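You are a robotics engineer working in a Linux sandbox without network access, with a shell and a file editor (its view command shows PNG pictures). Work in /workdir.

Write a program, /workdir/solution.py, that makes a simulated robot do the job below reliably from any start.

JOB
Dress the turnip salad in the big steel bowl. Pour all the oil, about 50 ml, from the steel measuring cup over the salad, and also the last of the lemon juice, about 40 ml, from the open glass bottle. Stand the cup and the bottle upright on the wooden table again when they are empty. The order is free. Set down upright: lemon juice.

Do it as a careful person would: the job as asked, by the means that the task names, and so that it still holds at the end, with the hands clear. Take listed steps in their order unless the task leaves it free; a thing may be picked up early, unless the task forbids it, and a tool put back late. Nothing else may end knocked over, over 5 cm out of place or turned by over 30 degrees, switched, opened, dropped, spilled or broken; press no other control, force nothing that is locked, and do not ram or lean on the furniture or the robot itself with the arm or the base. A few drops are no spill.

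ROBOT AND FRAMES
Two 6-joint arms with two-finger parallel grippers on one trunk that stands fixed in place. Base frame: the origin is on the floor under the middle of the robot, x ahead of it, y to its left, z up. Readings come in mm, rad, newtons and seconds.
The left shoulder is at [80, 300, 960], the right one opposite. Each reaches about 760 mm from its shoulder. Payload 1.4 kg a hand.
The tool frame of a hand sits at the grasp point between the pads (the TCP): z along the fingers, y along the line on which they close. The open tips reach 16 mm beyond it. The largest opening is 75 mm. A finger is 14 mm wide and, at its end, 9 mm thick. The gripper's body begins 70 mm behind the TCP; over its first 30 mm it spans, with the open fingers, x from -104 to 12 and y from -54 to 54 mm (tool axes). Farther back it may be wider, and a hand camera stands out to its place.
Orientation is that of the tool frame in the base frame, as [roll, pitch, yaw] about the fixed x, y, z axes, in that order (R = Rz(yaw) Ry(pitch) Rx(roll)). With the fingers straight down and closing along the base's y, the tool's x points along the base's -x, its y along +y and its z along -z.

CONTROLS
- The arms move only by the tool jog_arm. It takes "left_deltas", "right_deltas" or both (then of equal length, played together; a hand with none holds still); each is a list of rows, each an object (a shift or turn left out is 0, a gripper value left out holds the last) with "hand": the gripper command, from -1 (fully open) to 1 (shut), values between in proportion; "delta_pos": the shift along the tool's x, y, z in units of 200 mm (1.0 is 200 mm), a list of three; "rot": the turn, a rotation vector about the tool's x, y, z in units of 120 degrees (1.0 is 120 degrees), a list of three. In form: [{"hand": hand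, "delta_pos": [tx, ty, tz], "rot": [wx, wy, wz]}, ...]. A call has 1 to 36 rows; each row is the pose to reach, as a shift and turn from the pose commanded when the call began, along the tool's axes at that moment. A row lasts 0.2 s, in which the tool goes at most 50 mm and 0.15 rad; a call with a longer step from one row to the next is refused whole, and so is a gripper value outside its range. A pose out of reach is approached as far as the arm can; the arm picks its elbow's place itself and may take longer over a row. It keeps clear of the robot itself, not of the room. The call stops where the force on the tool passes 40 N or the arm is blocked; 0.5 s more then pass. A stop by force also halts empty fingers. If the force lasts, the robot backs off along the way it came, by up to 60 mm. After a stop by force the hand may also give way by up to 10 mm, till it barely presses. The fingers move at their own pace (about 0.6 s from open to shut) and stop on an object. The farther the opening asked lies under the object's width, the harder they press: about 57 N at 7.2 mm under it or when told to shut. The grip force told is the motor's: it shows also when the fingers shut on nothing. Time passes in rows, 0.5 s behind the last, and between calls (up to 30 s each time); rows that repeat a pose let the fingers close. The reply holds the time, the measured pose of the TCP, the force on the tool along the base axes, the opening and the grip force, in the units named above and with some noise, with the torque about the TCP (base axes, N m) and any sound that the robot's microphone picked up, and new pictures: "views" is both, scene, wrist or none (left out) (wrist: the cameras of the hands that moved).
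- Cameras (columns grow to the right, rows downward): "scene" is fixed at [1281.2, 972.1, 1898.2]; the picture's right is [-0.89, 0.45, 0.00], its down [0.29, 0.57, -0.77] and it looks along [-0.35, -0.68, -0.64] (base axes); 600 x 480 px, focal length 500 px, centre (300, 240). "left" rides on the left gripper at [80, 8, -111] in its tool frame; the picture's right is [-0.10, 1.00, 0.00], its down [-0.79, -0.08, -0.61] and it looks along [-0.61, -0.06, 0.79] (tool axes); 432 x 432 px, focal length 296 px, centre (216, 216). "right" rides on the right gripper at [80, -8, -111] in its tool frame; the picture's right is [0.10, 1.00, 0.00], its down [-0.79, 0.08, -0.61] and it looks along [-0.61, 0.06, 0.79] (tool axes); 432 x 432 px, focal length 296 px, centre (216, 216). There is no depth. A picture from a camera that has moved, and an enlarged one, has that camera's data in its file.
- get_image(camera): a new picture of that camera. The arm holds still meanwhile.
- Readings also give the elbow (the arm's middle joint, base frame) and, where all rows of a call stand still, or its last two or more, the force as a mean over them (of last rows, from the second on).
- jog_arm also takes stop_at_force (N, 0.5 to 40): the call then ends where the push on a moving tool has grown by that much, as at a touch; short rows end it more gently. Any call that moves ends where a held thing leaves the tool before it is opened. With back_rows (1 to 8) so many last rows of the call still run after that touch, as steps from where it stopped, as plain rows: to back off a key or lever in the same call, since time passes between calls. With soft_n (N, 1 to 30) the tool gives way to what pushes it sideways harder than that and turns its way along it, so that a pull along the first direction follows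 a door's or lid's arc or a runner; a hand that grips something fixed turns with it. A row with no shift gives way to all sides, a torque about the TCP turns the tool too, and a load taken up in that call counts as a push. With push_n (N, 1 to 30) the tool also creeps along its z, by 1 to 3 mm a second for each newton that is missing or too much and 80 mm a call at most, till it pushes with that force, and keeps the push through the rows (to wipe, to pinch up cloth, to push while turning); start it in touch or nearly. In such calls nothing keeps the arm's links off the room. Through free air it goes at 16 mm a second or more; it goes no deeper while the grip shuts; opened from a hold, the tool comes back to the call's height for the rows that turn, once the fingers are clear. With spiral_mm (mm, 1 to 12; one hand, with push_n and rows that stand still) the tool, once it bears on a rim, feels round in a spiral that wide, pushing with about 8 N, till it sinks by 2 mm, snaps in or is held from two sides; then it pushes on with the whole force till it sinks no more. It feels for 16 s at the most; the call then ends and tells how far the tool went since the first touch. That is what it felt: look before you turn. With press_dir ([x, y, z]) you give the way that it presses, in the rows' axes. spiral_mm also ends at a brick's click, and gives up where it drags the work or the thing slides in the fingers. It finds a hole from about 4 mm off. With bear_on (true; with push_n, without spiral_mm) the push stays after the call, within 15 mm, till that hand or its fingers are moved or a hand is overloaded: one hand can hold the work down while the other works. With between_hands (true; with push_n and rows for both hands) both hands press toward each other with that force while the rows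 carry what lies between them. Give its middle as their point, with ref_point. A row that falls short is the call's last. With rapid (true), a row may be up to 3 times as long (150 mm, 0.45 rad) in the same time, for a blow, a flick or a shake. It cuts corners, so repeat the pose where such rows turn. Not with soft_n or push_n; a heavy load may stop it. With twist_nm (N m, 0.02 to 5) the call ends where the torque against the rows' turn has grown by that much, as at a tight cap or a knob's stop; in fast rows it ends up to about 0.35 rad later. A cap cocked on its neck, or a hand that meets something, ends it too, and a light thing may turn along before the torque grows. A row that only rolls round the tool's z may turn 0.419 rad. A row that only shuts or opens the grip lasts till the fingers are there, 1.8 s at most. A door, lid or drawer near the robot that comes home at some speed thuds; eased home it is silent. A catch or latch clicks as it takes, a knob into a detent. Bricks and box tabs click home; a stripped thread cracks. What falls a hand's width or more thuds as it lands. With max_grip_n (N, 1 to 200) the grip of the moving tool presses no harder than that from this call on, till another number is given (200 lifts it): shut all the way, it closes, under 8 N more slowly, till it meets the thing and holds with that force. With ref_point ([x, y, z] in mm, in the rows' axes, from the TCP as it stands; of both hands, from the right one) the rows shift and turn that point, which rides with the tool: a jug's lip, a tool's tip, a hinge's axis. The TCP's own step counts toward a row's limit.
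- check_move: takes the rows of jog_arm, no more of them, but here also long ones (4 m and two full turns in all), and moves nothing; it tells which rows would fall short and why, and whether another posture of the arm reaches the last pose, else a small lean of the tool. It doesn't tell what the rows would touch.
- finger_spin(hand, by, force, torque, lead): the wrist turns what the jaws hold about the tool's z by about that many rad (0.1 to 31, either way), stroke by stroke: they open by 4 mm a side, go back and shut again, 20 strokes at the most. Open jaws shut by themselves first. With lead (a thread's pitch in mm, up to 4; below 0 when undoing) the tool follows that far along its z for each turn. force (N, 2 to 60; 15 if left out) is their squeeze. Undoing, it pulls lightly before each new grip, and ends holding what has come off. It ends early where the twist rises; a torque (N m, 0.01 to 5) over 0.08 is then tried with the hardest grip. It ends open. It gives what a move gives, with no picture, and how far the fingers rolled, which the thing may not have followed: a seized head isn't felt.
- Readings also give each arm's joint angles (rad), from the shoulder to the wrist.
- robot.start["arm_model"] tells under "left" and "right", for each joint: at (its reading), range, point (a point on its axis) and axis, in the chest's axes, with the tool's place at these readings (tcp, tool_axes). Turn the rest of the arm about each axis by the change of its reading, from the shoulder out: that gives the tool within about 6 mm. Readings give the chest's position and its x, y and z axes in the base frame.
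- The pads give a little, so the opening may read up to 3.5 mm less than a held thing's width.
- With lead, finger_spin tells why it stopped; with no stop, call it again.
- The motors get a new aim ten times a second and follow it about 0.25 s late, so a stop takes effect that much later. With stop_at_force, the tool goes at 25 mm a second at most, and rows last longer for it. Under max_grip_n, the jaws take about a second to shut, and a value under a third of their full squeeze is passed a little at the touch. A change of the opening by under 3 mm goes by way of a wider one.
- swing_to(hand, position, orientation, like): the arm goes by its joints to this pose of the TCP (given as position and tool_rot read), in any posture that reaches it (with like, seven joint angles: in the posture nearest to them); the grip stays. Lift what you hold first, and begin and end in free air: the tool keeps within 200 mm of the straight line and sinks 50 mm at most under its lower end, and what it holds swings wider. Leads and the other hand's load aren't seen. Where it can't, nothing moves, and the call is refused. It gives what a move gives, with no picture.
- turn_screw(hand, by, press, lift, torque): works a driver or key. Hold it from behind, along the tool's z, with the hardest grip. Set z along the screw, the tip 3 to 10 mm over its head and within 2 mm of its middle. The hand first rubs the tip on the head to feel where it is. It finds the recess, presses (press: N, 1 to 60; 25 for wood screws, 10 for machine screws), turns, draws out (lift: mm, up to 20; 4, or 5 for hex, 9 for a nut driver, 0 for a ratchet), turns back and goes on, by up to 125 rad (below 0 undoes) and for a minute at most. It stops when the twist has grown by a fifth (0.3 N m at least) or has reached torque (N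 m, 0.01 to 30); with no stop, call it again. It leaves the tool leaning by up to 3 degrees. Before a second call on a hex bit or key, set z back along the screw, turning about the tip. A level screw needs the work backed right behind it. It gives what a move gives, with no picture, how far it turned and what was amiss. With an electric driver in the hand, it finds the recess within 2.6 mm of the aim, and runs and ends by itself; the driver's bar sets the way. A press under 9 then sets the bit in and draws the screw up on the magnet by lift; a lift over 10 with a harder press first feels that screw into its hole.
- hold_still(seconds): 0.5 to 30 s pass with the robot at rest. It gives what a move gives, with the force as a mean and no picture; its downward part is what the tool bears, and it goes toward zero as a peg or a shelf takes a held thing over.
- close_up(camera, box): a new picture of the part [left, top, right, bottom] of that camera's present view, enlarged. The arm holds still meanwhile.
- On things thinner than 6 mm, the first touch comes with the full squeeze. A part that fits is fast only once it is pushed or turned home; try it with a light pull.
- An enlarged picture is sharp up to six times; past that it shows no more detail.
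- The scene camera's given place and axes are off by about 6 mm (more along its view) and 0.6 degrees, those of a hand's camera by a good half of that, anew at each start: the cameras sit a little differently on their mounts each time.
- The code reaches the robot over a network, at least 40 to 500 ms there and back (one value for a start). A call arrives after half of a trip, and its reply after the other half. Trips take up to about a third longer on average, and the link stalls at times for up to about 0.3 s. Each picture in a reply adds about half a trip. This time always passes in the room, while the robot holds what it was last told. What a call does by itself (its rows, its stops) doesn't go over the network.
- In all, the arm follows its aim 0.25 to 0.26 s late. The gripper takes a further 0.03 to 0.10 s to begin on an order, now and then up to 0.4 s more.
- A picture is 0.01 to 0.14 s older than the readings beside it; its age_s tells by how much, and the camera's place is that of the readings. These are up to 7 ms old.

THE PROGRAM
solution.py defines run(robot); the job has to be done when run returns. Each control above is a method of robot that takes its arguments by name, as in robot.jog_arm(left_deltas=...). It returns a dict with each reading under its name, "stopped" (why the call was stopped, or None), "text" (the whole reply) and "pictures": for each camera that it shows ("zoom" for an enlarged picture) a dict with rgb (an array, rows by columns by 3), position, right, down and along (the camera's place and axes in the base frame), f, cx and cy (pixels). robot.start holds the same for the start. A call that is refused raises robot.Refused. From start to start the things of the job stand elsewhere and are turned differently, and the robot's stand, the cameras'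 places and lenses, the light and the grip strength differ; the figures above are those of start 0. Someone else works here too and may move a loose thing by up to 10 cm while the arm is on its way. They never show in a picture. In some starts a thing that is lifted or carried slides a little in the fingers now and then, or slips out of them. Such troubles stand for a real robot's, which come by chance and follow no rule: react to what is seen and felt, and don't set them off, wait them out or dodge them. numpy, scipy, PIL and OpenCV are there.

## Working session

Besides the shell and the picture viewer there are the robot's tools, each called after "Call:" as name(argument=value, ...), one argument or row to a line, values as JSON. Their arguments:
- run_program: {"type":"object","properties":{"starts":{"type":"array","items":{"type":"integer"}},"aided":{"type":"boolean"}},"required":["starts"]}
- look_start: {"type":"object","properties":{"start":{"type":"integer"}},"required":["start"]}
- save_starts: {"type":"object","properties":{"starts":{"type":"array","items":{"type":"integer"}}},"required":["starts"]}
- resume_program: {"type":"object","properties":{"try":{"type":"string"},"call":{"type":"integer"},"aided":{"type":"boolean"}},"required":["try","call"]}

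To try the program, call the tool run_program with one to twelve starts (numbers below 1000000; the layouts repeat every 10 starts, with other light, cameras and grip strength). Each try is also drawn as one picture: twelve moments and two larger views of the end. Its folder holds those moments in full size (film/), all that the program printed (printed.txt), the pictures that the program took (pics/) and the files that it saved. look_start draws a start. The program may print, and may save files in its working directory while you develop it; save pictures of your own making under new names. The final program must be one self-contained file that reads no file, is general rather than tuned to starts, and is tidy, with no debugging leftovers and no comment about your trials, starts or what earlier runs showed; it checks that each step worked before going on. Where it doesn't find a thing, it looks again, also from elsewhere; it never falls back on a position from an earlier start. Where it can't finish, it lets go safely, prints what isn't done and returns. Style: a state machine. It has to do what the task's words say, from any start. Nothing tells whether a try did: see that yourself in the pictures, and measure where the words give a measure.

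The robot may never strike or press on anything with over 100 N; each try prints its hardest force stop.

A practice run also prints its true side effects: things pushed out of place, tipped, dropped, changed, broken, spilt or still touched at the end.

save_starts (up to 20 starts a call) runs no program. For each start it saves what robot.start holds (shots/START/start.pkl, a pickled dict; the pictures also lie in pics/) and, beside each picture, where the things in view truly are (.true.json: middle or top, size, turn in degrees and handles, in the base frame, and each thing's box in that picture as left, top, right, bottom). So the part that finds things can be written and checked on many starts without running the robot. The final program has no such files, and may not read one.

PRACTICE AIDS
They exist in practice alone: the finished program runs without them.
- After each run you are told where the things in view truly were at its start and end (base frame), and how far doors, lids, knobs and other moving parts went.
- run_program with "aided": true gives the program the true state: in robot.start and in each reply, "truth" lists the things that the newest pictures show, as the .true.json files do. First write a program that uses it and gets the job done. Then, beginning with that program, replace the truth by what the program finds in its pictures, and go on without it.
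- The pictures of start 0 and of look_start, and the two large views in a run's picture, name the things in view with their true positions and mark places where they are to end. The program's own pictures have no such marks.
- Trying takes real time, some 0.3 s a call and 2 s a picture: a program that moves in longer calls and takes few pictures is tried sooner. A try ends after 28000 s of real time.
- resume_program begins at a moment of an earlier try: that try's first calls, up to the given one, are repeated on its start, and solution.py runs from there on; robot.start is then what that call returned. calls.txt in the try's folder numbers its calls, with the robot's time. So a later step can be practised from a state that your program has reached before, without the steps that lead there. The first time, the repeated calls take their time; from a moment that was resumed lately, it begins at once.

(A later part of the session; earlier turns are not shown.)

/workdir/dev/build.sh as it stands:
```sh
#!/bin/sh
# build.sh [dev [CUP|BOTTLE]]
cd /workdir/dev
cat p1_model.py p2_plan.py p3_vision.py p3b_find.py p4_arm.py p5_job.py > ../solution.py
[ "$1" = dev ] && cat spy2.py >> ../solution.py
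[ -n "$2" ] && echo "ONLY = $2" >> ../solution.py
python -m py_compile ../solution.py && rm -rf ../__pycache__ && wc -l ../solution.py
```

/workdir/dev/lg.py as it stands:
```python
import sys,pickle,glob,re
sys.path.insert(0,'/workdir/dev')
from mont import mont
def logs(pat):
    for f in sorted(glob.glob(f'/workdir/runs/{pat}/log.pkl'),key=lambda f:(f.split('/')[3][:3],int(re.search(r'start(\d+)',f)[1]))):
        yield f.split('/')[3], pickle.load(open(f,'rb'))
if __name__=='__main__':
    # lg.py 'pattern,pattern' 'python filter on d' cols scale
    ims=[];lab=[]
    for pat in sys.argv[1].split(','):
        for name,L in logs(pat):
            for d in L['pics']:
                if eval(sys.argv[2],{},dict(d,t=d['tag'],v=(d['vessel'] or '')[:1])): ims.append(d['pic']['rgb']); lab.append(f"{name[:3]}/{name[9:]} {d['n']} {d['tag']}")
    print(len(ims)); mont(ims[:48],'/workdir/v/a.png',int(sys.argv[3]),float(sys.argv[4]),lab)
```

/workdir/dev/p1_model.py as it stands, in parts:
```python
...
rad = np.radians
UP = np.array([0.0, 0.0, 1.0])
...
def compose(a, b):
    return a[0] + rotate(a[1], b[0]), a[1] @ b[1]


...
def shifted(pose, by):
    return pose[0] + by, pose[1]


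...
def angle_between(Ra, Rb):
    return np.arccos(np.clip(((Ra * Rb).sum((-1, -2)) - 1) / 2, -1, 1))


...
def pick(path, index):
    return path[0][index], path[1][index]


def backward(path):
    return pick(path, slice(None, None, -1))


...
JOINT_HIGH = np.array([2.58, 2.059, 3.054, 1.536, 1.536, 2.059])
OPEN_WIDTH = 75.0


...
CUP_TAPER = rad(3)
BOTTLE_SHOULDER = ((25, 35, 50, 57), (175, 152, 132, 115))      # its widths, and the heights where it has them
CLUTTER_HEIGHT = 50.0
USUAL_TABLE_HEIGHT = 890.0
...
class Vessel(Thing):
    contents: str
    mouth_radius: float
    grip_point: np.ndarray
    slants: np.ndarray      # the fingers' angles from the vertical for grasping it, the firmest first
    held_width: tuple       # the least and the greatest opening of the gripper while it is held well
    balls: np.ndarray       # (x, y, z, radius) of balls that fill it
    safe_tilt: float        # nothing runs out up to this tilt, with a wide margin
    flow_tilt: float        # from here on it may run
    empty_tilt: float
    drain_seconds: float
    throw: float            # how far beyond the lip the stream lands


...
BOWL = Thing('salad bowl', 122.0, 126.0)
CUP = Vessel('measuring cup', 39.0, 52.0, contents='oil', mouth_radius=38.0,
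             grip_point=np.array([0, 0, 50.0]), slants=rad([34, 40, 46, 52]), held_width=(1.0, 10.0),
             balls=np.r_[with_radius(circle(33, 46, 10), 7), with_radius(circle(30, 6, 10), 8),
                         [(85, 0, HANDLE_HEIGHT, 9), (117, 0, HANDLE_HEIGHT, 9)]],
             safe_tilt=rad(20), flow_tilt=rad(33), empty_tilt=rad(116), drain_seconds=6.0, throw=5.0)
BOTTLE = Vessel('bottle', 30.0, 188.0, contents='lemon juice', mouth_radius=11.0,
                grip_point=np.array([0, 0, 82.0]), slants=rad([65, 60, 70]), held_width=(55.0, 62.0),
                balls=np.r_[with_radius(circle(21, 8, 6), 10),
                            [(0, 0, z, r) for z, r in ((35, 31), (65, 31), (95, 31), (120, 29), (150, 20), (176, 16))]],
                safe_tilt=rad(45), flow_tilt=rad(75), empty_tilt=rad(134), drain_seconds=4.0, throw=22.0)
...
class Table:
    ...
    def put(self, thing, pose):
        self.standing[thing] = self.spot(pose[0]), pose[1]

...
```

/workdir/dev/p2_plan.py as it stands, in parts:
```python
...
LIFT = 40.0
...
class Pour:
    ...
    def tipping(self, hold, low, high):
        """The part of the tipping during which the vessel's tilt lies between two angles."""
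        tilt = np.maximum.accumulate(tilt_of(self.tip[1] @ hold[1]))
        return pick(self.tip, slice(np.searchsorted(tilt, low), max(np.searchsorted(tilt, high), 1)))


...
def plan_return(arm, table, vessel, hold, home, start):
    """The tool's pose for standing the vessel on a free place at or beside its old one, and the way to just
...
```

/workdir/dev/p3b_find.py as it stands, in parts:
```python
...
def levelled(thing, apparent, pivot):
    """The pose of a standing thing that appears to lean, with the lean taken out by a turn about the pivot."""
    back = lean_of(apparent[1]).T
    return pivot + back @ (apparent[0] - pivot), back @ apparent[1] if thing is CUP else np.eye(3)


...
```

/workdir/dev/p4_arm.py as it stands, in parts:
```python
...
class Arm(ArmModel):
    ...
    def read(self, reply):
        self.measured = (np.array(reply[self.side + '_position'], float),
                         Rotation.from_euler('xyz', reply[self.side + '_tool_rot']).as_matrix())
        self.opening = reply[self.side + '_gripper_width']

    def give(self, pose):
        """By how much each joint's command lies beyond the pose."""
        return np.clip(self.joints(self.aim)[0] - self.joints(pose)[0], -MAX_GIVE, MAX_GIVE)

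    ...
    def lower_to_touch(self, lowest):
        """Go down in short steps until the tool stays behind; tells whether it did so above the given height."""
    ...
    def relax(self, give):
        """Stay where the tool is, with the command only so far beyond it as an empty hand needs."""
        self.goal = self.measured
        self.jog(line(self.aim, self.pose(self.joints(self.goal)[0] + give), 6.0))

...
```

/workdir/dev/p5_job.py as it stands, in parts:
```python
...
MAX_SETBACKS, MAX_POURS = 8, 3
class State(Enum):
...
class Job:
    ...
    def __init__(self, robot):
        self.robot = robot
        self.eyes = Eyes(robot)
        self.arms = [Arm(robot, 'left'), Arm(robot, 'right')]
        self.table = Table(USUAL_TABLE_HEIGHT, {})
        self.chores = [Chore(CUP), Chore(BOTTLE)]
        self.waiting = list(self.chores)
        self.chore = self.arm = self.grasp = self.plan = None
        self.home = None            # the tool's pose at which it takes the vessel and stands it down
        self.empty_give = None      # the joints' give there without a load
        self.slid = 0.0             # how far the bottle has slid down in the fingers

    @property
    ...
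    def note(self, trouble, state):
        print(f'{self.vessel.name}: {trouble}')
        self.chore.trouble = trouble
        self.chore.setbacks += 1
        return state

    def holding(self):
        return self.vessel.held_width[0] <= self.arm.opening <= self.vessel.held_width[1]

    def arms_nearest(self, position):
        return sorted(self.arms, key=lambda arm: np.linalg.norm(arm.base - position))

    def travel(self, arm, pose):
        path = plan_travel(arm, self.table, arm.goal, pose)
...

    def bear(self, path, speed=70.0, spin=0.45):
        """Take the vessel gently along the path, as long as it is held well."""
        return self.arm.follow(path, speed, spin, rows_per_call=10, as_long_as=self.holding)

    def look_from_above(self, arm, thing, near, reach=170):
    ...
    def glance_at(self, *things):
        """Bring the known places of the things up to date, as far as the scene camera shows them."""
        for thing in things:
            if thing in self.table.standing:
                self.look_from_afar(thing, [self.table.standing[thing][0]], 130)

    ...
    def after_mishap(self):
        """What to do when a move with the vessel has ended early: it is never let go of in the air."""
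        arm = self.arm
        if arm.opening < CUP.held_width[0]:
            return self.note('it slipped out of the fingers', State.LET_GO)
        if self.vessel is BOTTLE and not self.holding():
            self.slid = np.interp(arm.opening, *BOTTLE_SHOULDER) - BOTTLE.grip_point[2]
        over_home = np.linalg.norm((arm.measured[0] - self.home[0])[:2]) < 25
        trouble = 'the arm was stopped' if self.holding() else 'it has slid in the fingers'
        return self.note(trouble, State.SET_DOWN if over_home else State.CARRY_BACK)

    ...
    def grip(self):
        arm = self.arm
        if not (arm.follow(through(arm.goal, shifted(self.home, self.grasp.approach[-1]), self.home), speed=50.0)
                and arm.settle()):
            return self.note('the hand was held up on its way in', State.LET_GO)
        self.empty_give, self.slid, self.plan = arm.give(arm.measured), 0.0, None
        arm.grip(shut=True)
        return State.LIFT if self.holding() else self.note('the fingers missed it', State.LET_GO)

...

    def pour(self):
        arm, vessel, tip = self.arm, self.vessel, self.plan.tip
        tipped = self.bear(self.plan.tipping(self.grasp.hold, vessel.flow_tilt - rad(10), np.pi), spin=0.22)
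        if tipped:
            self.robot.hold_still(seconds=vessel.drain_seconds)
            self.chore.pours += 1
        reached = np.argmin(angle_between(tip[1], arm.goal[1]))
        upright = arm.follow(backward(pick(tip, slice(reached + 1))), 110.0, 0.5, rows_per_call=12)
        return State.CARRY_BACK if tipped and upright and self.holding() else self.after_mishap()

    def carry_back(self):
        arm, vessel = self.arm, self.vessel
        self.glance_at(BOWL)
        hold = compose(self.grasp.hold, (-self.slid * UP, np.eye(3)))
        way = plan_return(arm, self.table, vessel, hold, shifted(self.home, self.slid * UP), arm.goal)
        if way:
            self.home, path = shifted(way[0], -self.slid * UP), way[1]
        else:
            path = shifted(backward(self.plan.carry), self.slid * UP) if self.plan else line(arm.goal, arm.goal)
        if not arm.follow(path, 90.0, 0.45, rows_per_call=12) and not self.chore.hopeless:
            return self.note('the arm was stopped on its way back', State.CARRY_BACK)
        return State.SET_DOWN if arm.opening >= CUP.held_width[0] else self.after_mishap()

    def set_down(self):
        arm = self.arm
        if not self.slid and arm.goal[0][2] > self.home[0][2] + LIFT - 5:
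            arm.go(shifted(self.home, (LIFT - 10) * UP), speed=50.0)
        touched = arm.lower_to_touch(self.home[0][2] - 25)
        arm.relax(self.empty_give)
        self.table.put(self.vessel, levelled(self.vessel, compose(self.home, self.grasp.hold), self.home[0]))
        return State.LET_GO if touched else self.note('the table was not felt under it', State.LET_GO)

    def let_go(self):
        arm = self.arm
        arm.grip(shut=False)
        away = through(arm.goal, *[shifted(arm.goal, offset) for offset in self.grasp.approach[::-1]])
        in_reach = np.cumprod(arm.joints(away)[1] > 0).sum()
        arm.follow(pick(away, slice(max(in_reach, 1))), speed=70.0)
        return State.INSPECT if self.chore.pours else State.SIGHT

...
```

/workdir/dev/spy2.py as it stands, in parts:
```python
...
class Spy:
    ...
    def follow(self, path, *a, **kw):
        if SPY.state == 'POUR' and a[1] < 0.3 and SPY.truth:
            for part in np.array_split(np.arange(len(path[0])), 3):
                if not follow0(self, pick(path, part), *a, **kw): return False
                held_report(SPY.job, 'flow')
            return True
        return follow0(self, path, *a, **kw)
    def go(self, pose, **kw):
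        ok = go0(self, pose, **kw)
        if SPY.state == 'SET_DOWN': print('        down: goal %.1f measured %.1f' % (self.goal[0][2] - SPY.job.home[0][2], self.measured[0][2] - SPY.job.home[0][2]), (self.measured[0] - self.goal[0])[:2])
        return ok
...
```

```bash
cd /workdir/dev; cat spy2.py; cat w1.py; python w1.py '013_*' 2>&1 | head -60
```

```text
# ======== development logging (not part of the final program)
import pickle, time, traceback
np.set_printoptions(precision=1, suppress=True, linewidth=220)
NAMES = {BOWL: 'steel salad bowl', CUP: 'measuring cup', BOTTLE: 'lemon juice bottle'}
def true_stand(T, thing):
    t = T[NAMES[thing]]; p = np.array(t['centre'], float); R = turn('z', rad(t['yaw'])) if thing is CUP else np.eye(3)
    if thing is CUP: p = p - 43.5 * R[:, 0]
    p[2] -= thing.height / 2
    return p, R
class Spy:
    def __init__(s, robot):
        s.r = robot; s.start = robot.start; s.Refused = robot.Refused; s.n = 0; s.clock = 0; s.state = ''; s.job = None; s.pics = []; s.moves = []
        s.truth = {t['name']: t for t in robot.start.get('truth', [])}
    def __getattr__(s, name):
        def f(**kw):
            r = getattr(s.r, name)(**kw); s.n += 1; s.clock = r.get('clock', s.clock); j = s.job
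            new = {t['name']: t for t in r.get('truth', [])} if r.get('pictures') else {}
            for k, t in new.items():
                if k in s.truth and k in NAMES.values() and np.linalg.norm(np.subtract(t['centre'], s.truth[k]['centre'])) > 4 and not (
                        j.chore and k == NAMES[j.vessel] and s.state in ('LIFT', 'CARRY', 'POUR', 'CARRY_BACK', 'SET_DOWN')):
                    print('      TRUE MOVE', k, np.subtract(t['centre'], s.truth[k]['centre']), 'tilt', t.get('tilt'))
            s.truth.update(new)
            for cam, p in r.get('pictures', {}).items():
                a = next((a for a in j.arms if a.side == kw.get('camera')), None)
                s.pics.append(dict(n=s.n, tag=s.state, pic=p, cam=kw.get('camera'), zoom=cam == 'zoom', side=a and a.side, tool=j.arm and j.arm.measured, vessel=j.chore and j.vessel.name,
                                   truth=dict(s.truth), grasp=j.grasp and (j.grasp.tool, j.grasp.hold), pours=j.chore and j.chore.pours, standing={t.name: p for t, p in j.table.standing.items()}))
            if name == 'jog_arm':
                side = 'left' if 'left_deltas' in kw else 'right'; a = next(a for a in j.arms if a.side == side)
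                s.moves.append(dict(n=s.n, tag=s.state, side=side, aim=a.aim, goal=a.goal, kw=kw, reply={k: v for k, v in r.items() if k not in ('pictures', 'truth')}))
                extra = [l for l in r['text'].split('\n') if not l.startswith(('left_', 'right_', 'chest', 'clock', 'left joints', 'right joints'))]
                if extra or r['stopped']: print('   !!', s.n, r['stopped'], extra)
            return r
        return f
def held_report(job, tag):
    spy, arm, v = job.robot, job.arm, job.vessel
    if not spy.truth: return
    o = compose(arm.measured, job.grasp.hold)
    whole = View(spy.start['pictures']['scene']); state = spy.state; spy.state = state if state in ('LIFT', 'CARRY', 'POUR', 'CARRY_BACK', 'SET_DOWN') else 'LIFT'
    job.eyes.enlarged(whole, None, o[0] + o[1][:, 2] * v.height / 2 + circle(190, 0, 8)); spy.pics[-1]['tag'] = 'dbg ' + tag
    if tag in HELD_PICS: job.eyes.whole(arm); spy.pics[-1]['tag'] = 'held ' + tag
    spy.state = state
    t = spy.truth[NAMES[v]]; mid = place(o, np.array([[43.5, 0, 26]] if v is CUP else [[0, 0, 94]]))[0]; d = np.array(t['centre']) - mid
    lip = place(o, circle(v.mouth_radius, v.height, 36)); lip = lip[np.argmin(lip[:, 2])] + d; b = true_stand(spy.truth, BOWL)[0]
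    low = np.min(gaps_to(BOWL, (b, np.eye(3)), place(o, v.balls[:, :3]) + d, v.balls[:, 3]))
    print('      [%d] %-8s' % (spy.n, tag), 'miss', arm.measured[0] - arm.goal[0], 'sag', arm.measured[0] - arm.aim[0], 'w', arm.opening, 'tilt goal %.0f read %.0f true %s' % (
        np.degrees(tilt_of(arm.goal[1] @ job.grasp.hold[1])), np.degrees(tilt_of(o[1])), t['tilt']), 'true-read', d, 'lip-bowl', lip - b - 126 * UP, 'gap %.0f' % low)
import builtins
LOG = []
def print(*a, **k):
    LOG.append(' '.join(str(x) for x in a))
    if not LOG[-1].startswith((' ', '[')) or '!!' in LOG[-1] or 'TRUE' in LOG[-1]: builtins.print(LOG[-1][:300])
HELD_PICS = ()
REPORT = ('GRIP', 'CARRY', 'SET_DOWN')
ONLY = None
FAKE = None
def fake(job, thing):
    rs = np.random.RandomState(int(job.robot.start['pictures']['scene']['rgb'].sum() + job.robot.n) % 2 ** 31); p, R = job.table.standing[thing]
    for _ in range(100):
        a = rs.uniform(0, 2 * np.pi); d = rs.uniform(25, 100) * np.array([np.cos(a), np.sin(a), 0])
        if all(np.linalg.norm(p - d - o[0]) > t.radius + thing.radius + 35 for t, o in job.table.standing.items() if t is not thing) and 450 < (p - d)[0] < 630: break
    job.table.put(thing, (p - d, R)); print('FAKE move of', thing.name, d)
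def instrument():
    moved0 = Job.bowl_has_moved
    def moved(self):
        out = moved0(self)
        if FAKE and 'bowl' in FAKE and SPY.state == 'CARRY' and not hasattr(self.chore, 'faked'): self.chore.faked = True; fake(self, BOWL)
        return out
    Job.bowl_has_moved = moved
    for st in State:
        if st is State.DONE: continue
        def wrap(f, st=st):
            def g(self):
                self.robot.state = st.name; t = time.process_time(); print('[%d] %.0fs %s' % (self.robot.n, self.robot.clock, st.name))
                if FAKE and st.name == 'APPROACH' and not self.chore.setbacks and 'vessel' in FAKE: fake(self, self.vessel)
                out = f(self)
                if st.name in REPORT: held_report(self, st.name.lower())
                return out
            return g
        setattr(Job, st.name.lower(), wrap(getattr(Job, st.name.lower())))
    find0, track0, follow0, go0, relax0 = Eyes.find, Appearance.track, Arm.follow, Arm.go, Arm.relax
    def find(self, thing, near, reach, arm=None):
        s = find0(self, thing, near, reach, arm); T = self.robot.truth; msg = 'none'
        if s:
            sc = LOOKS[thing].score(s.view, (s.apparent[0][None], s.apparent[1][None]), max(0.7, LOOKS[thing].spread(s.view, s.apparent[0]) / 4))[0]
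            self.robot.pics[-1]['found'] = (thing.name, s.apparent)
            msg = '%s score %.2f lean %.1f' % (s.stand[0], sc, np.degrees(tilt_of(s.apparent[1])))
            if arm and thing is not BOWL: msg += ' liquid %.3f' % LOOKS[thing].liquid(s.view, s.apparent)
            if NAMES[thing] in T: ts = true_stand(T, thing); msg += ' err %s yaw %.0f' % (s.stand[0] - ts[0], np.degrees(angle_between(ts[1], s.stand[1])))
        print('      [%d] find' % self.robot.n, thing.name, arm.side if arm else 'scene', msg)
        return s
    def track(self, view, guess, slack):
        p, s = track0(self, view, guess, slack); g = self.grip_point[None]; SPY.pics[-1]['found'] = ('track', p)
        print('      [%d] track %.2f' % (SPY.n, s), 'off', (place(p, g) - place(guess, g))[0], 'lean', np.degrees(Rotation.from_matrix(lean_of(p[1])).as_rotvec()[:2]), 'miss %.1f' % SPY.job.arm.miss())
        return p, s
    def follow(self, path, *a, **kw):
        if SPY.state == 'POUR' and a[1] < 0.3 and SPY.truth:
            for part in np.array_split(np.arange(len(path[0])), 3):
                if not follow0(self, pick(path, part), *a, **kw): return False
                held_report(SPY.job, 'flow')
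            return True
        return follow0(self, path, *a, **kw)
    def go(self, pose, **kw):
        ok = go0(self, pose, **kw)
        if SPY.state == 'SET_DOWN': print('        down: goal %.1f measured %.1f' % (self.goal[0][2] - SPY.job.home[0][2], self.measured[0][2] - SPY.job.home[0][2]), (self.measured[0] - self.goal[0])[:2])
        return ok
    Eyes.find, Appearance.track, Arm.follow, Arm.go = find, track, follow, go
def run(robot):
    global SPY
    SPY = Spy(robot); instrument(); SPY.job = Job(SPY)
    if ONLY: SPY.job.waiting = SPY.job.chores = [c for c in SPY.job.chores if c.vessel is ONLY]
    try: SPY.job.run()
    except Exception: traceback.print_exc(file=__import__('sys').stdout)
    print('end', SPY.n, SPY.clock)
    open('log.txt', 'w').write('\n'.join(LOG) + '\n')
    pickle.dump(dict(pics=SPY.pics, moves=SPY.moves), open('log.pkl', 'wb'))
from lg import *
import numpy as np
for pat in sys.argv[1].split(','):
  for name,L in logs(pat):
    for side in ('left','right'):
        ms=[m for m in L['moves'] if m['side']==side and m['tag'] in ('GRIP','LIFT','CARRY','POUR','CARRY_BACK','SET_DOWN') and m['reply'][side+'_gripper_width']<70]
        out=[];last=None
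        for m in ms:
            w=m['reply'][side+'_gripper_width']
            if w!=last: out.append('%s%.0f:%.1f'%(m['tag'][:2].lower(),m['reply']['clock']-ms[0]['reply']['clock'],w)); last=w
        print(name,side[0],'F',ms and ms[1]['reply'][side+'_grip_force'],' '.join(out))
013_start24 l F 59.6 gr0:7.0 li2:3.5 ca10:3.1 po31:2.7 po35:2.1 po40:2.0 ca62:1.8
013_start24 r F 59.0 gr0:59.1 po33:58.8
013_start25 l F 51.2 gr0:5.7 ca8:5.1 ca13:5.0 po35:4.1 po38:4.0 po52:3.9 ca62:3.4 ca68:3.5 se70:3.4
013_start25 r F 51.2 gr0:57.5 ca8:23.7 gr80:57.5
013_start27 l F 59.0 gr0:5.6 li2:5.4 po24:5.3 po31:5.4 po37:5.2
013_start27 r F 59.2 gr0:58.0 po31:58.1 se71:57.8
013_start29 l F 53.3 gr0:4.5 po40:4.4 po66:4.2 ca71:3.9
013_start29 r F 54.3 gr0:59.4 ca11:0.0 gr67:58.6 ca89:58.5
013_start30 l F 57.2 gr0:4.7 se21:4.6 gr58:5.3 ca66:5.2 po88:5.4 po94:5.3 po96:4.9
013_start30 r F 56.4 gr0:59.2
013_start31 l F 53.9 gr0:5.6 ca9:5.5 po34:5.4 po38:5.3
013_start31 r F 53.7 gr0:57.5
013_start32 l F 59.1 gr0:5.9 po27:5.8 po32:5.7 po38:5.6
013_start32 r F 58.2 gr0:58.8 po29:59.2 se66:58.8
013_start33 l F 57.1 gr0:5.6 li3:5.3 ca9:3.5 ca11:3.3 po34:2.9 po36:2.8 po57:2.7
013_start33 r F 56.9 gr0:59.2 po32:58.6 ca62:58.1
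013_start36 l F 54.3 gr0:6.8 ca7:6.7 ca13:6.5 po31:6.1 po34:6.0 po39:5.2 po51:5.1
013_start36 r F 55.3 gr0:58.9 ca10:58.2 ca16:57.2 po30:57.7 ca55:57.6
013_start38 l F 59.2 gr0:6.0 ca7:5.9 ca19:4.6 po28:4.7 po31:4.6 ca56:4.3
013_start38 r F 58.9 gr0:58.3 ca9:57.6 po33:57.5
```

```bash
cd /workdir/dev; mkdir -p old/v15 && cp p*.py spy2.py old/v15/ && python - <<'E'
import re
def sub(path, a, b, n=1):
    s = open(path).read(); assert s.count(a) == n, (path, a, s.count(a)); open(path, 'w').write(s.replace(a, b))
sub('p1_model.py', "BOTTLE_SHOULDER = ((25, 35, 50, 57), (175, 152, 132, 115))      # its widths, and the heights where it has them\n", "")
sub('p1_model.py', "OPEN_WIDTH = 75.0\n", "OPEN_WIDTH, SHUT_WIDTH = 75.0, 0.3\n")
sub('p1_model.py', """    held_width: tuple       # the least and the greatest opening of the gripper while it is held well
""", """    held_width: tuple       # the least and the greatest opening of the gripper while it is held well
    pouring_width: float    # a pour that has begun goes on down to this opening
    slides: tuple           # narrower openings, and how far it has slid down in the fingers at each
""")
sub('p1_model.py', """             grip_point=np.array([0, 0, 50.0]), slants=rad([34, 40, 46, 52]), held_width=(1.0, 10.0),
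""", """             grip_point=np.array([0, 0, 50.0]), slants=rad([34, 40, 46, 52]),
             held_width=(3.7, 10.0), pouring_width=1.0, slides=((1.0, 3.7), (25, 15)),
""")
sub('p1_model.py', """                grip_point=np.array([0, 0, 82.0]), slants=rad([65, 60, 70]), held_width=(55.0, 62.0),
""", """                grip_point=np.array([0, 0, 82.0]), slants=rad([65, 60, 70]),
                held_width=(55.0, 62.0), pouring_width=55.0, slides=((25, 35, 50, 57), (93, 70, 50, 33)),
""")
sub('p5_job.py', """        self.slid = 0.0             # how far the bottle has slid down in the fingers
""", "")
sub('p5_job.py', """        return self.vessel.held_width[0] <= self.arm.opening <= self.vessel.held_width[1]
""", """        return self.vessel.held_width[0] <= self.arm.opening <= self.vessel.held_width[1]

    def slide(self):
        \"\"\"How far the vessel has slid down in the fingers, going by their opening.\"\"\"
        return 0.0 if self.holding() else np.interp(self.arm.opening, *self.vessel.slides)
""")
sub('p5_job.py', """    def bear(self, path, speed=70.0, spin=0.45):
        \"\"\"Take the vessel gently along the path, as long as it is held well.\"\"\"
        return self.arm.follow(path, speed, spin, rows_per_call=10, as_long_as=self.holding)
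""", """    def bear(self, path):
        \"\"\"Take the vessel gently along the path, as long as it is held well.\"\"\"
        return self.arm.follow(path, 70.0, 0.45, rows_per_call=10, as_long_as=self.holding)
""")
sub('p5_job.py', """        if arm.opening < CUP.held_width[0]:
            return self.note('it slipped out of the fingers', State.LET_GO)
        if self.vessel is BOTTLE and not self.holding():
            self.slid = np.interp(arm.opening, *BOTTLE_SHOULDER) - BOTTLE.grip_point[2]
""", """        if arm.opening < SHUT_WIDTH:
            return self.note('it slipped out of the fingers', State.LET_GO)
""")
sub('p5_job.py', "self.empty_give, self.slid, self.plan = arm.give(arm.measured), 0.0, None", "self.empty_give, self.plan = arm.give(arm.measured), None")
s = open('p5_job.py').read()
a, b = s.index("    def pour(self):"), s.index("    def let_go(self):")
s = s[:a] + '''    def pour(self):
        arm, vessel, tip = self.arm, self.vessel, self.plan.tip
        tipped = arm.follow(self.plan.tipping(self.grasp.hold, vessel.flow_tilt - rad(10), np.pi), 70.0, 0.22,
                            rows_per_call=10, as_long_as=lambda: arm.opening >= vessel.pouring_width)
        if tipped:
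            self.robot.hold_still(seconds=vessel.drain_seconds)
            self.chore.pours += 1
        reached = np.argmin(angle_between(tip[1], arm.goal[1]))
        upright = arm.follow(backward(pick(tip, slice(reached + 1))), 110.0, 0.5, rows_per_call=12)
        return State.CARRY_BACK if tipped and upright and arm.opening >= vessel.pouring_width else self.after_mishap()

    def carry_back(self):
        arm, slide = self.arm, self.slide()
        self.glance_at(BOWL)
        hold = compose(self.grasp.hold, (-slide * UP, np.eye(3)))
        way = plan_return(arm, self.table, self.vessel, hold, shifted(self.home, slide * UP), arm.goal)
        if way:
            self.home, path = shifted(way[0], -slide * UP), way[1]
        else:
            came = self.plan.carry if self.plan else pick(arm.goal, None)
            reached = np.argmin(np.linalg.norm(came[0] - arm.goal[0], axis=1))
            path = shifted(backward(pick(came, slice(reached + 1))), slide * UP)
        there = arm.follow(path, 90.0, 0.45, rows_per_call=12, as_long_as=lambda: self.slide() < slide + 10)
        if arm.opening >= SHUT_WIDTH and (there or self.chore.setbacks >= 2 * MAX_SETBACKS):
            return State.SET_DOWN
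        return self.after_mishap()

    def set_down(self):
        arm = self.arm
        height = min(arm.goal[0][2] - self.home[0][2], self.slide() + LIFT - 10)
        arm.go(shifted(self.home, height * UP), speed=50.0)
        touched = arm.lower_to_touch(self.home[0][2] - 25)
        arm.relax(self.empty_give)
        self.table.put(self.vessel, levelled(self.vessel, compose(self.home, self.grasp.hold), self.home[0]))
        return State.LET_GO if touched else self.note('the table was not felt under it', State.LET_GO)

''' + s[b:]
open('p5_job.py', 'w').write(s)
E
grep -n "slid\b" p5_job.py spy2.py; ./build.sh dev; grep -n "down:\|SET_DOWN\|CARRY_BACK\|slid" ../runs/013_start25/log.txt | head -60
```

```text
p5_job.py:85:        """How far the vessel has slid down in the fingers, going by their opening."""
p5_job.py:176:        trouble = 'the arm was stopped' if self.holding() else 'it has slid in the fingers'
1564 ../solution.py
35:[76] 126s CARRY_BACK
38:[83] 136s SET_DOWN
39:        down: goal 30.0 measured 30.7 [-0.3  0.7]
40:        down: goal 25.0 measured 25.6 [0.  0.7]
41:        down: goal 20.0 measured 21.2 [0.3 0.6]
42:        down: goal 15.0 measured 15.1 [-0.3  0.9]
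43:        down: goal 10.0 measured 10.1 [0.1 0.5]
44:        down: goal 5.0 measured 8.5 [1.8 0.5]
45:        down: goal 0.0 measured 8.1 [5.1 1.9]
46:        down: goal -5.0 measured 7.6 [7.3 1.3]
72:bottle: it has slid in the fingers
74:[139] 210s SET_DOWN
75:        down: goal 145.4 measured 152.0 [-3.4  0.6]
76:        down: goal 140.4 measured 144.8 [-2.7  0.1]
77:        down: goal 135.4 measured 137.7 [-1.7  0.3]
78:        down: goal 130.4 measured 131.3 [-1.5  0.3]
79:        down: goal 125.4 measured 124.9 [-0.9  0.8]
80:        down: goal 120.4 measured 120.3 [-1.1  0.1]
81:        down: goal 115.4 measured 115.2 [-0.5  0.3]
82:        down: goal 110.4 measured 110.7 [-0.1  0.1]
83:        down: goal 105.4 measured 104.9 [-0.3  0.6]
84:        down: goal 100.4 measured 99.2 [0.2 0.5]
85:        down: goal 95.4 measured 96.9 [ 0.1 -0.2]
86:        down: goal 90.4 measured 96.7 [-0.6  0.4]
87:        down: goal 85.4 measured 96.4 [-0.4  0.8]
88:        down: goal 80.4 measured 96.4 [-0.6  0.8]
89:        down: goal 75.4 measured 96.4 [-1.6  1.6]
116:[219] 335s CARRY_BACK
119:[225] 342s SET_DOWN
120:        down: goal 30.0 measured 34.0 [ 0.8 -0.5]
121:        down: goal 25.0 measured 29.7 [0.5 0.6]
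122:        down: goal 20.0 measured 26.6 [0.5 0.4]
123:        down: goal 15.0 measured 21.5 [-0.2  0.5]
124:        down: goal 10.0 measured 17.5 [0.2 0.2]
125:        down: goal 5.0 measured 11.8 [ 0.9 -0.4]
126:        down: goal 0.0 measured 7.3 [0.6 0.3]
127:        down: goal -5.0 measured 5.9 [2.3 0.1]
128:        down: goal -10.0 measured 5.7 [2.7 0.6]
```

Call:
run_program(
  starts=[50,51,52,53,54,55,56,57,58,59],
  aided=false,
)

```text
start 50: the program ran to its end; ended at 272 s after 172 calls; force stops 0; side effects: none; picture: runs/015_start50/film.png
truly, at the start (base frame, mm): measuring cup middle [642.0, 225.0, 916.0], turned -31.0 degrees; steel salad bowl middle [582.0, -75.0, 953.0], turned 85.0 degrees; prep table top [946.0, 58.0, 890.0], turned 90.0 degrees; lemon juice bottle middle [578.0, -412.0, 984.0], turned -101.0 degrees; small glass prep bowl middle [753.0, 370.0, 913.0], turned 90.0 degrees; lemon juice bottle cap middle [770.0, -330.0, 901.0], turned 90.0 degrees; small glass prep bowl middle [764.0, 473.0, 913.0], turned 130.0 degrees; measuring tablespoon middle [832.0, 163.0, 900.0], turned 38.0 degrees
truly, at the end (base frame, mm): measuring cup middle [645.0, 217.0, 916.0], turned -42.0 degrees; steel salad bowl middle [582.0, -75.0, 953.0], turned 85.0 degrees; prep table top [946.0, 58.0, 890.0], turned 90.0 degrees; lemon juice bottle middle [588.0, -412.0, 984.0], turned -101.0 degrees
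truly, parts that move: processor spindle turns from 0 (shut) to 360 (open) degrees: 0 at the start, 0 to 0 on the way, 0 at the end
end 172 272.2

start 51: the program ran to its end; ended at 325 s after 166 calls; force stops 0; side effects: none; picture: runs/015_start51/film.png
truly, at the start (base frame, mm): measuring cup middle [551.0, 387.0, 916.0], turned 64.0 degrees; steel salad bowl middle [537.0, -13.0, 953.0], turned -1.0 degrees; prep table top [896.0, 108.0, 890.0], turned 90.0 degrees; lemon juice bottle middle [568.0, -239.0, 984.0], turned -12.0 degrees; small glass prep bowl middle [714.0, 523.0, 913.0], turned 130.0 degrees; small glass prep bowl middle [703.0, 420.0, 913.0], turned 90.0 degrees; lemon juice bottle cap middle [720.0, -280.0, 901.0], turned 90.0 degrees
truly, at the end (base frame, mm): measuring cup middle [557.0, 382.0, 916.0], turned 55.0 degrees; steel salad bowl middle [537.0, -13.0, 953.0], turned -1.0 degrees; prep table top [896.0, 108.0, 890.0], turned 90.0 degrees; lemon juice bottle middle [574.0, -237.0, 984.0], turned -10.0 degrees
truly, parts that move: processor spindle turns from 0 (shut) to 360 (open) degrees: 0 at the start, 0 to 0 on the way, 0 at the end
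end 166 324.5

start 52: the program ran to its end; ended at 270 s after 167 calls; force stops 0; side effects: none; picture: runs/015_start52/film.png
truly, at the start (base frame, mm): measuring cup middle [485.0, 256.0, 916.0], turned -91.0 degrees; steel salad bowl middle [618.0, -22.0, 953.0], turned 90.0 degrees; prep table top [896.0, 58.0, 890.0], turned 90.0 degrees; lemon juice bottle middle [525.0, -233.0, 984.0], turned -73.0 degrees; small glass prep bowl middle [703.0, 370.0, 913.0], turned 90.0 degrees; lemon juice bottle cap middle [720.0, -330.0, 901.0], turned 90.0 degrees; small glass prep bowl middle [714.0, 473.0, 913.0], turned 130.0 degrees
truly, at the end (base frame, mm): measuring cup middle [496.0, 261.0, 916.0], turned -82.0 degrees; steel salad bowl middle [618.0, -22.0, 953.0], turned 90.0 degrees; prep table top [896.0, 58.0, 890.0], turned 90.0 degrees; lemon juice bottle middle [534.0, -237.0, 984.0], turned -69.0 degrees
truly, parts that move: processor spindle turns from 0 (shut) to 360 (open) degrees: 0 at the start, 0 to 0 on the way, 0 at the end
end 167 269.7

start 53: the program ran to its end; ended at 340 s after 174 calls; force stops 0; side effects: none; picture: runs/015_start53/film.png
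truly, at the start (base frame, mm): measuring cup middle [472.0, 189.0, 916.0], turned -86.0 degrees; steel salad bowl middle [544.0, -85.0, 953.0], turned -173.0 degrees; prep table top [896.0, 8.0, 890.0], turned 90.0 degrees; lemon juice bottle middle [509.0, -436.0, 984.0], turned 138.0 degrees; small glass prep bowl middle [703.0, 320.0, 913.0], turned 90.0 degrees; lemon juice bottle cap middle [720.0, -380.0, 901.0], turned 90.0 degrees; small glass prep bowl middle [714.0, 423.0, 913.0], turned 130.0 degrees
truly, at the end (base frame, mm): measuring cup middle [474.0, 184.0, 916.0], turned -92.0 degrees; steel salad bowl middle [544.0, -85.0, 953.0], turned -173.0 degrees; prep table top [896.0, 8.0, 890.0], turned 90.0 degrees; lemon juice bottle middle [519.0, -438.0, 984.0], turned 138.0 degrees
end 174 339.6

start 54: the program ran to its end; ended at 301 s after 169 calls; force stops 0; side effects: none; picture: runs/015_start54/film.png
truly, at the start (base frame, mm): measuring cup middle [519.0, 277.0, 916.0], turned -108.0 degrees; steel salad bowl middle [514.0, -113.0, 953.0], turned -87.0 degrees; prep table top [846.0, 58.0, 890.0], turned 90.0 degrees; lemon juice bottle middle [554.0, -295.0, 984.0], turned -109.0 degrees; small glass prep bowl middle [653.0, 370.0, 913.0], turned 90.0 degrees; lemon juice bottle cap middle [670.0, -330.0, 901.0], turned 90.0 degrees; small glass prep bowl middle [664.0, 473.0, 913.0], turned 130.0 degrees; measuring tablespoon middle [732.0, 163.0, 900.0], turned 38.0 degrees; small glass prep bowl middle [749.0, 261.0, 913.0], turned 170.0 degrees
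truly, at the end (base frame, mm): measuring cup middle [523.0, 274.0, 916.0], turned -113.0 degrees; steel salad bowl middle [514.0, -113.0, 953.0], turned -87.0 degrees; prep table top [846.0, 58.0, 890.0], turned 90.0 degrees; lemon juice bottle middle [563.0, -288.0, 984.0], turned -114.0 degrees; small glass prep bowl middle [653.0, 370.0, 913.0], turned 90.0 degrees
truly, parts that move: processor spindle turns from 0 (shut) to 360 (open) degrees: 0 at the start, 0 to 0 on the way, 0 at the end
end 169 300.9

start 55: the program ran to its end; ended at 302 s after 171 calls; force stops 0; side effects: none; picture: runs/015_start55/film.png
truly, at the start (base frame, mm): measuring cup middle [515.0, 258.0, 916.0], turned -76.0 degrees; steel salad bowl middle [500.0, -65.0, 953.0], turned -2.0 degrees; prep table top [846.0, 58.0, 890.0], turned 90.0 degrees; lemon juice bottle middle [547.0, -256.0, 984.0], turned -50.0 degrees; small glass prep bowl middle [653.0, 370.0, 913.0], turned 90.0 degrees; lemon juice bottle cap middle [670.0, -330.0, 901.0], turned 90.0 degrees; small glass prep bowl middle [664.0, 473.0, 913.0], turned 130.0 degrees; measuring tablespoon middle [732.0, 163.0, 900.0], turned 38.0 degrees; small glass prep bowl middle [749.0, 261.0, 913.0], turned 170.0 degrees
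truly, at the end (base frame, mm): measuring cup middle [520.0, 259.0, 916.0], turned -77.0 degrees; steel salad bowl middle [500.0, -65.0, 953.0], turned -2.0 degrees; prep table top [846.0, 58.0, 890.0], turned 90.0 degrees; lemon juice bottle middle [550.0, -254.0, 984.0], turned -49.0 degrees; small glass prep bowl middle [653.0, 370.0, 913.0], turned 90.0 degrees
truly, parts that move: processor spindle turns from 0 (shut) to 360 (open) degrees: 0 at the start, 0 to 0 on the way, 0 at the end
end 171 301.6

start 56: the program ran to its end; ended at 340 s after 180 calls; force stops 0; side effects: none; picture: runs/015_start56/film.png
truly, at the start (base frame, mm): measuring cup middle [536.0, 310.0, 916.0], turned -46.0 degrees; steel salad bowl middle [570.0, -33.0, 953.0], turned 90.0 degrees; prep table top [896.0, 108.0, 890.0], turned 90.0 degrees; lemon juice bottle middle [471.0, -268.0, 984.0], turned 121.0 degrees; small glass prep bowl middle [703.0, 420.0, 913.0], turned 90.0 degrees; lemon juice bottle cap middle [720.0, -280.0, 901.0], turned 90.0 degrees
truly, at the end (base frame, mm): measuring cup middle [541.0, 302.0, 916.0], turned -52.0 degrees; steel salad bowl middle [570.0, -33.0, 953.0], turned 91.0 degrees; prep table top [896.0, 108.0, 890.0], turned 90.0 degrees; lemon juice bottle middle [481.0, -268.0, 984.0], turned 122.0 degrees
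truly, parts that move: processor spindle turns from 0 (shut) to 360 (open) degrees: 0 at the start, 0 to 0 on the way, 0 at the end
end 180 339.8

start 57: the program ran to its end; ended at 372 s after 234 calls; force stops 0; side effects: none; picture: runs/015_start57/film.png
truly, at the start (base frame, mm): measuring cup middle [553.0, 208.0, 916.0], turned 56.0 degrees; steel salad bowl middle [568.0, -22.0, 953.0], turned 90.0 degrees; prep table top [846.0, 58.0, 890.0], turned 90.0 degrees; lemon juice bottle middle [498.0, -192.0, 984.0], turned -175.0 degrees; small glass prep bowl middle [653.0, 370.0, 913.0], turned 90.0 degrees; lemon juice bottle cap middle [670.0, -330.0, 901.0], turned 90.0 degrees; small glass prep bowl middle [664.0, 473.0, 913.0], turned 130.0 degrees; measuring tablespoon middle [732.0, 163.0, 900.0], turned 38.0 degrees; small glass prep bowl middle [749.0, 261.0, 913.0], turned 170.0 degrees
truly, at the end (base frame, mm): measuring cup middle [568.0, 198.0, 916.0], turned 58.0 degrees; steel salad bowl middle [568.0, -22.0, 953.0], turned 90.0 degrees; prep table top [846.0, 58.0, 890.0], turned 90.0 degrees; lemon juice bottle middle [506.0, -191.0, 984.0], turned -170.0 degrees; small glass prep bowl middle [653.0, 370.0, 913.0], turned 90.0 degrees
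measuring cup: it has slid in the fingers
measuring cup: it has slid in the fingers
end 234 371.8

start 58: the program ran to its end; ended at 316 s after 173 calls; force stops 0; side effects: none; picture: runs/015_start58/film.png
truly, at the start (base frame, mm): measuring cup middle [456.0, 289.0, 916.0], turned -85.0 degrees; steel salad bowl middle [544.0, -27.0, 953.0], turned -105.0 degrees; prep table top [896.0, 58.0, 890.0], turned 90.0 degrees; lemon juice bottle middle [540.0, -269.0, 984.0], turned -104.0 degrees; small glass prep bowl middle [703.0, 370.0, 913.0], turned 90.0 degrees; lemon juice bottle cap middle [720.0, -330.0, 901.0], turned 90.0 degrees; small glass prep bowl middle [714.0, 473.0, 913.0], turned 130.0 degrees
truly, at the end (base frame, mm): measuring cup middle [464.0, 287.0, 916.0], turned -86.0 degrees; steel salad bowl middle [544.0, -27.0, 953.0], turned -104.0 degrees; prep table top [896.0, 58.0, 890.0], turned 90.0 degrees; lemon juice bottle middle [549.0, -268.0, 984.0], turned -104.0 degrees
end 173 315.4

start 59: the program ran to its end; ended at 268 s after 165 calls; force stops 0; side effects: none; picture: runs/015_start59/film.png
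truly, at the start (base frame, mm): measuring cup middle [540.0, 248.0, 916.0], turned -38.0 degrees; steel salad bowl middle [532.0, -11.0, 953.0], turned -84.0 degrees; prep table top [896.0, 58.0, 890.0], turned 90.0 degrees; lemon juice bottle middle [531.0, -205.0, 984.0], turned -38.0 degrees; small glass prep bowl middle [703.0, 370.0, 913.0], turned 90.0 degrees; lemon juice bottle cap middle [720.0, -330.0, 901.0], turned 90.0 degrees; small glass prep bowl middle [714.0, 473.0, 913.0], turned 130.0 degrees
truly, at the end (base frame, mm): measuring cup middle [547.0, 247.0, 916.0], turned -43.0 degrees; steel salad bowl middle [532.0, -11.0, 953.0], turned -84.0 degrees; prep table top [896.0, 58.0, 890.0], turned 90.0 degrees; lemon juice bottle middle [533.0, -202.0, 984.0], turned -37.0 degrees
end 165 268.3
```

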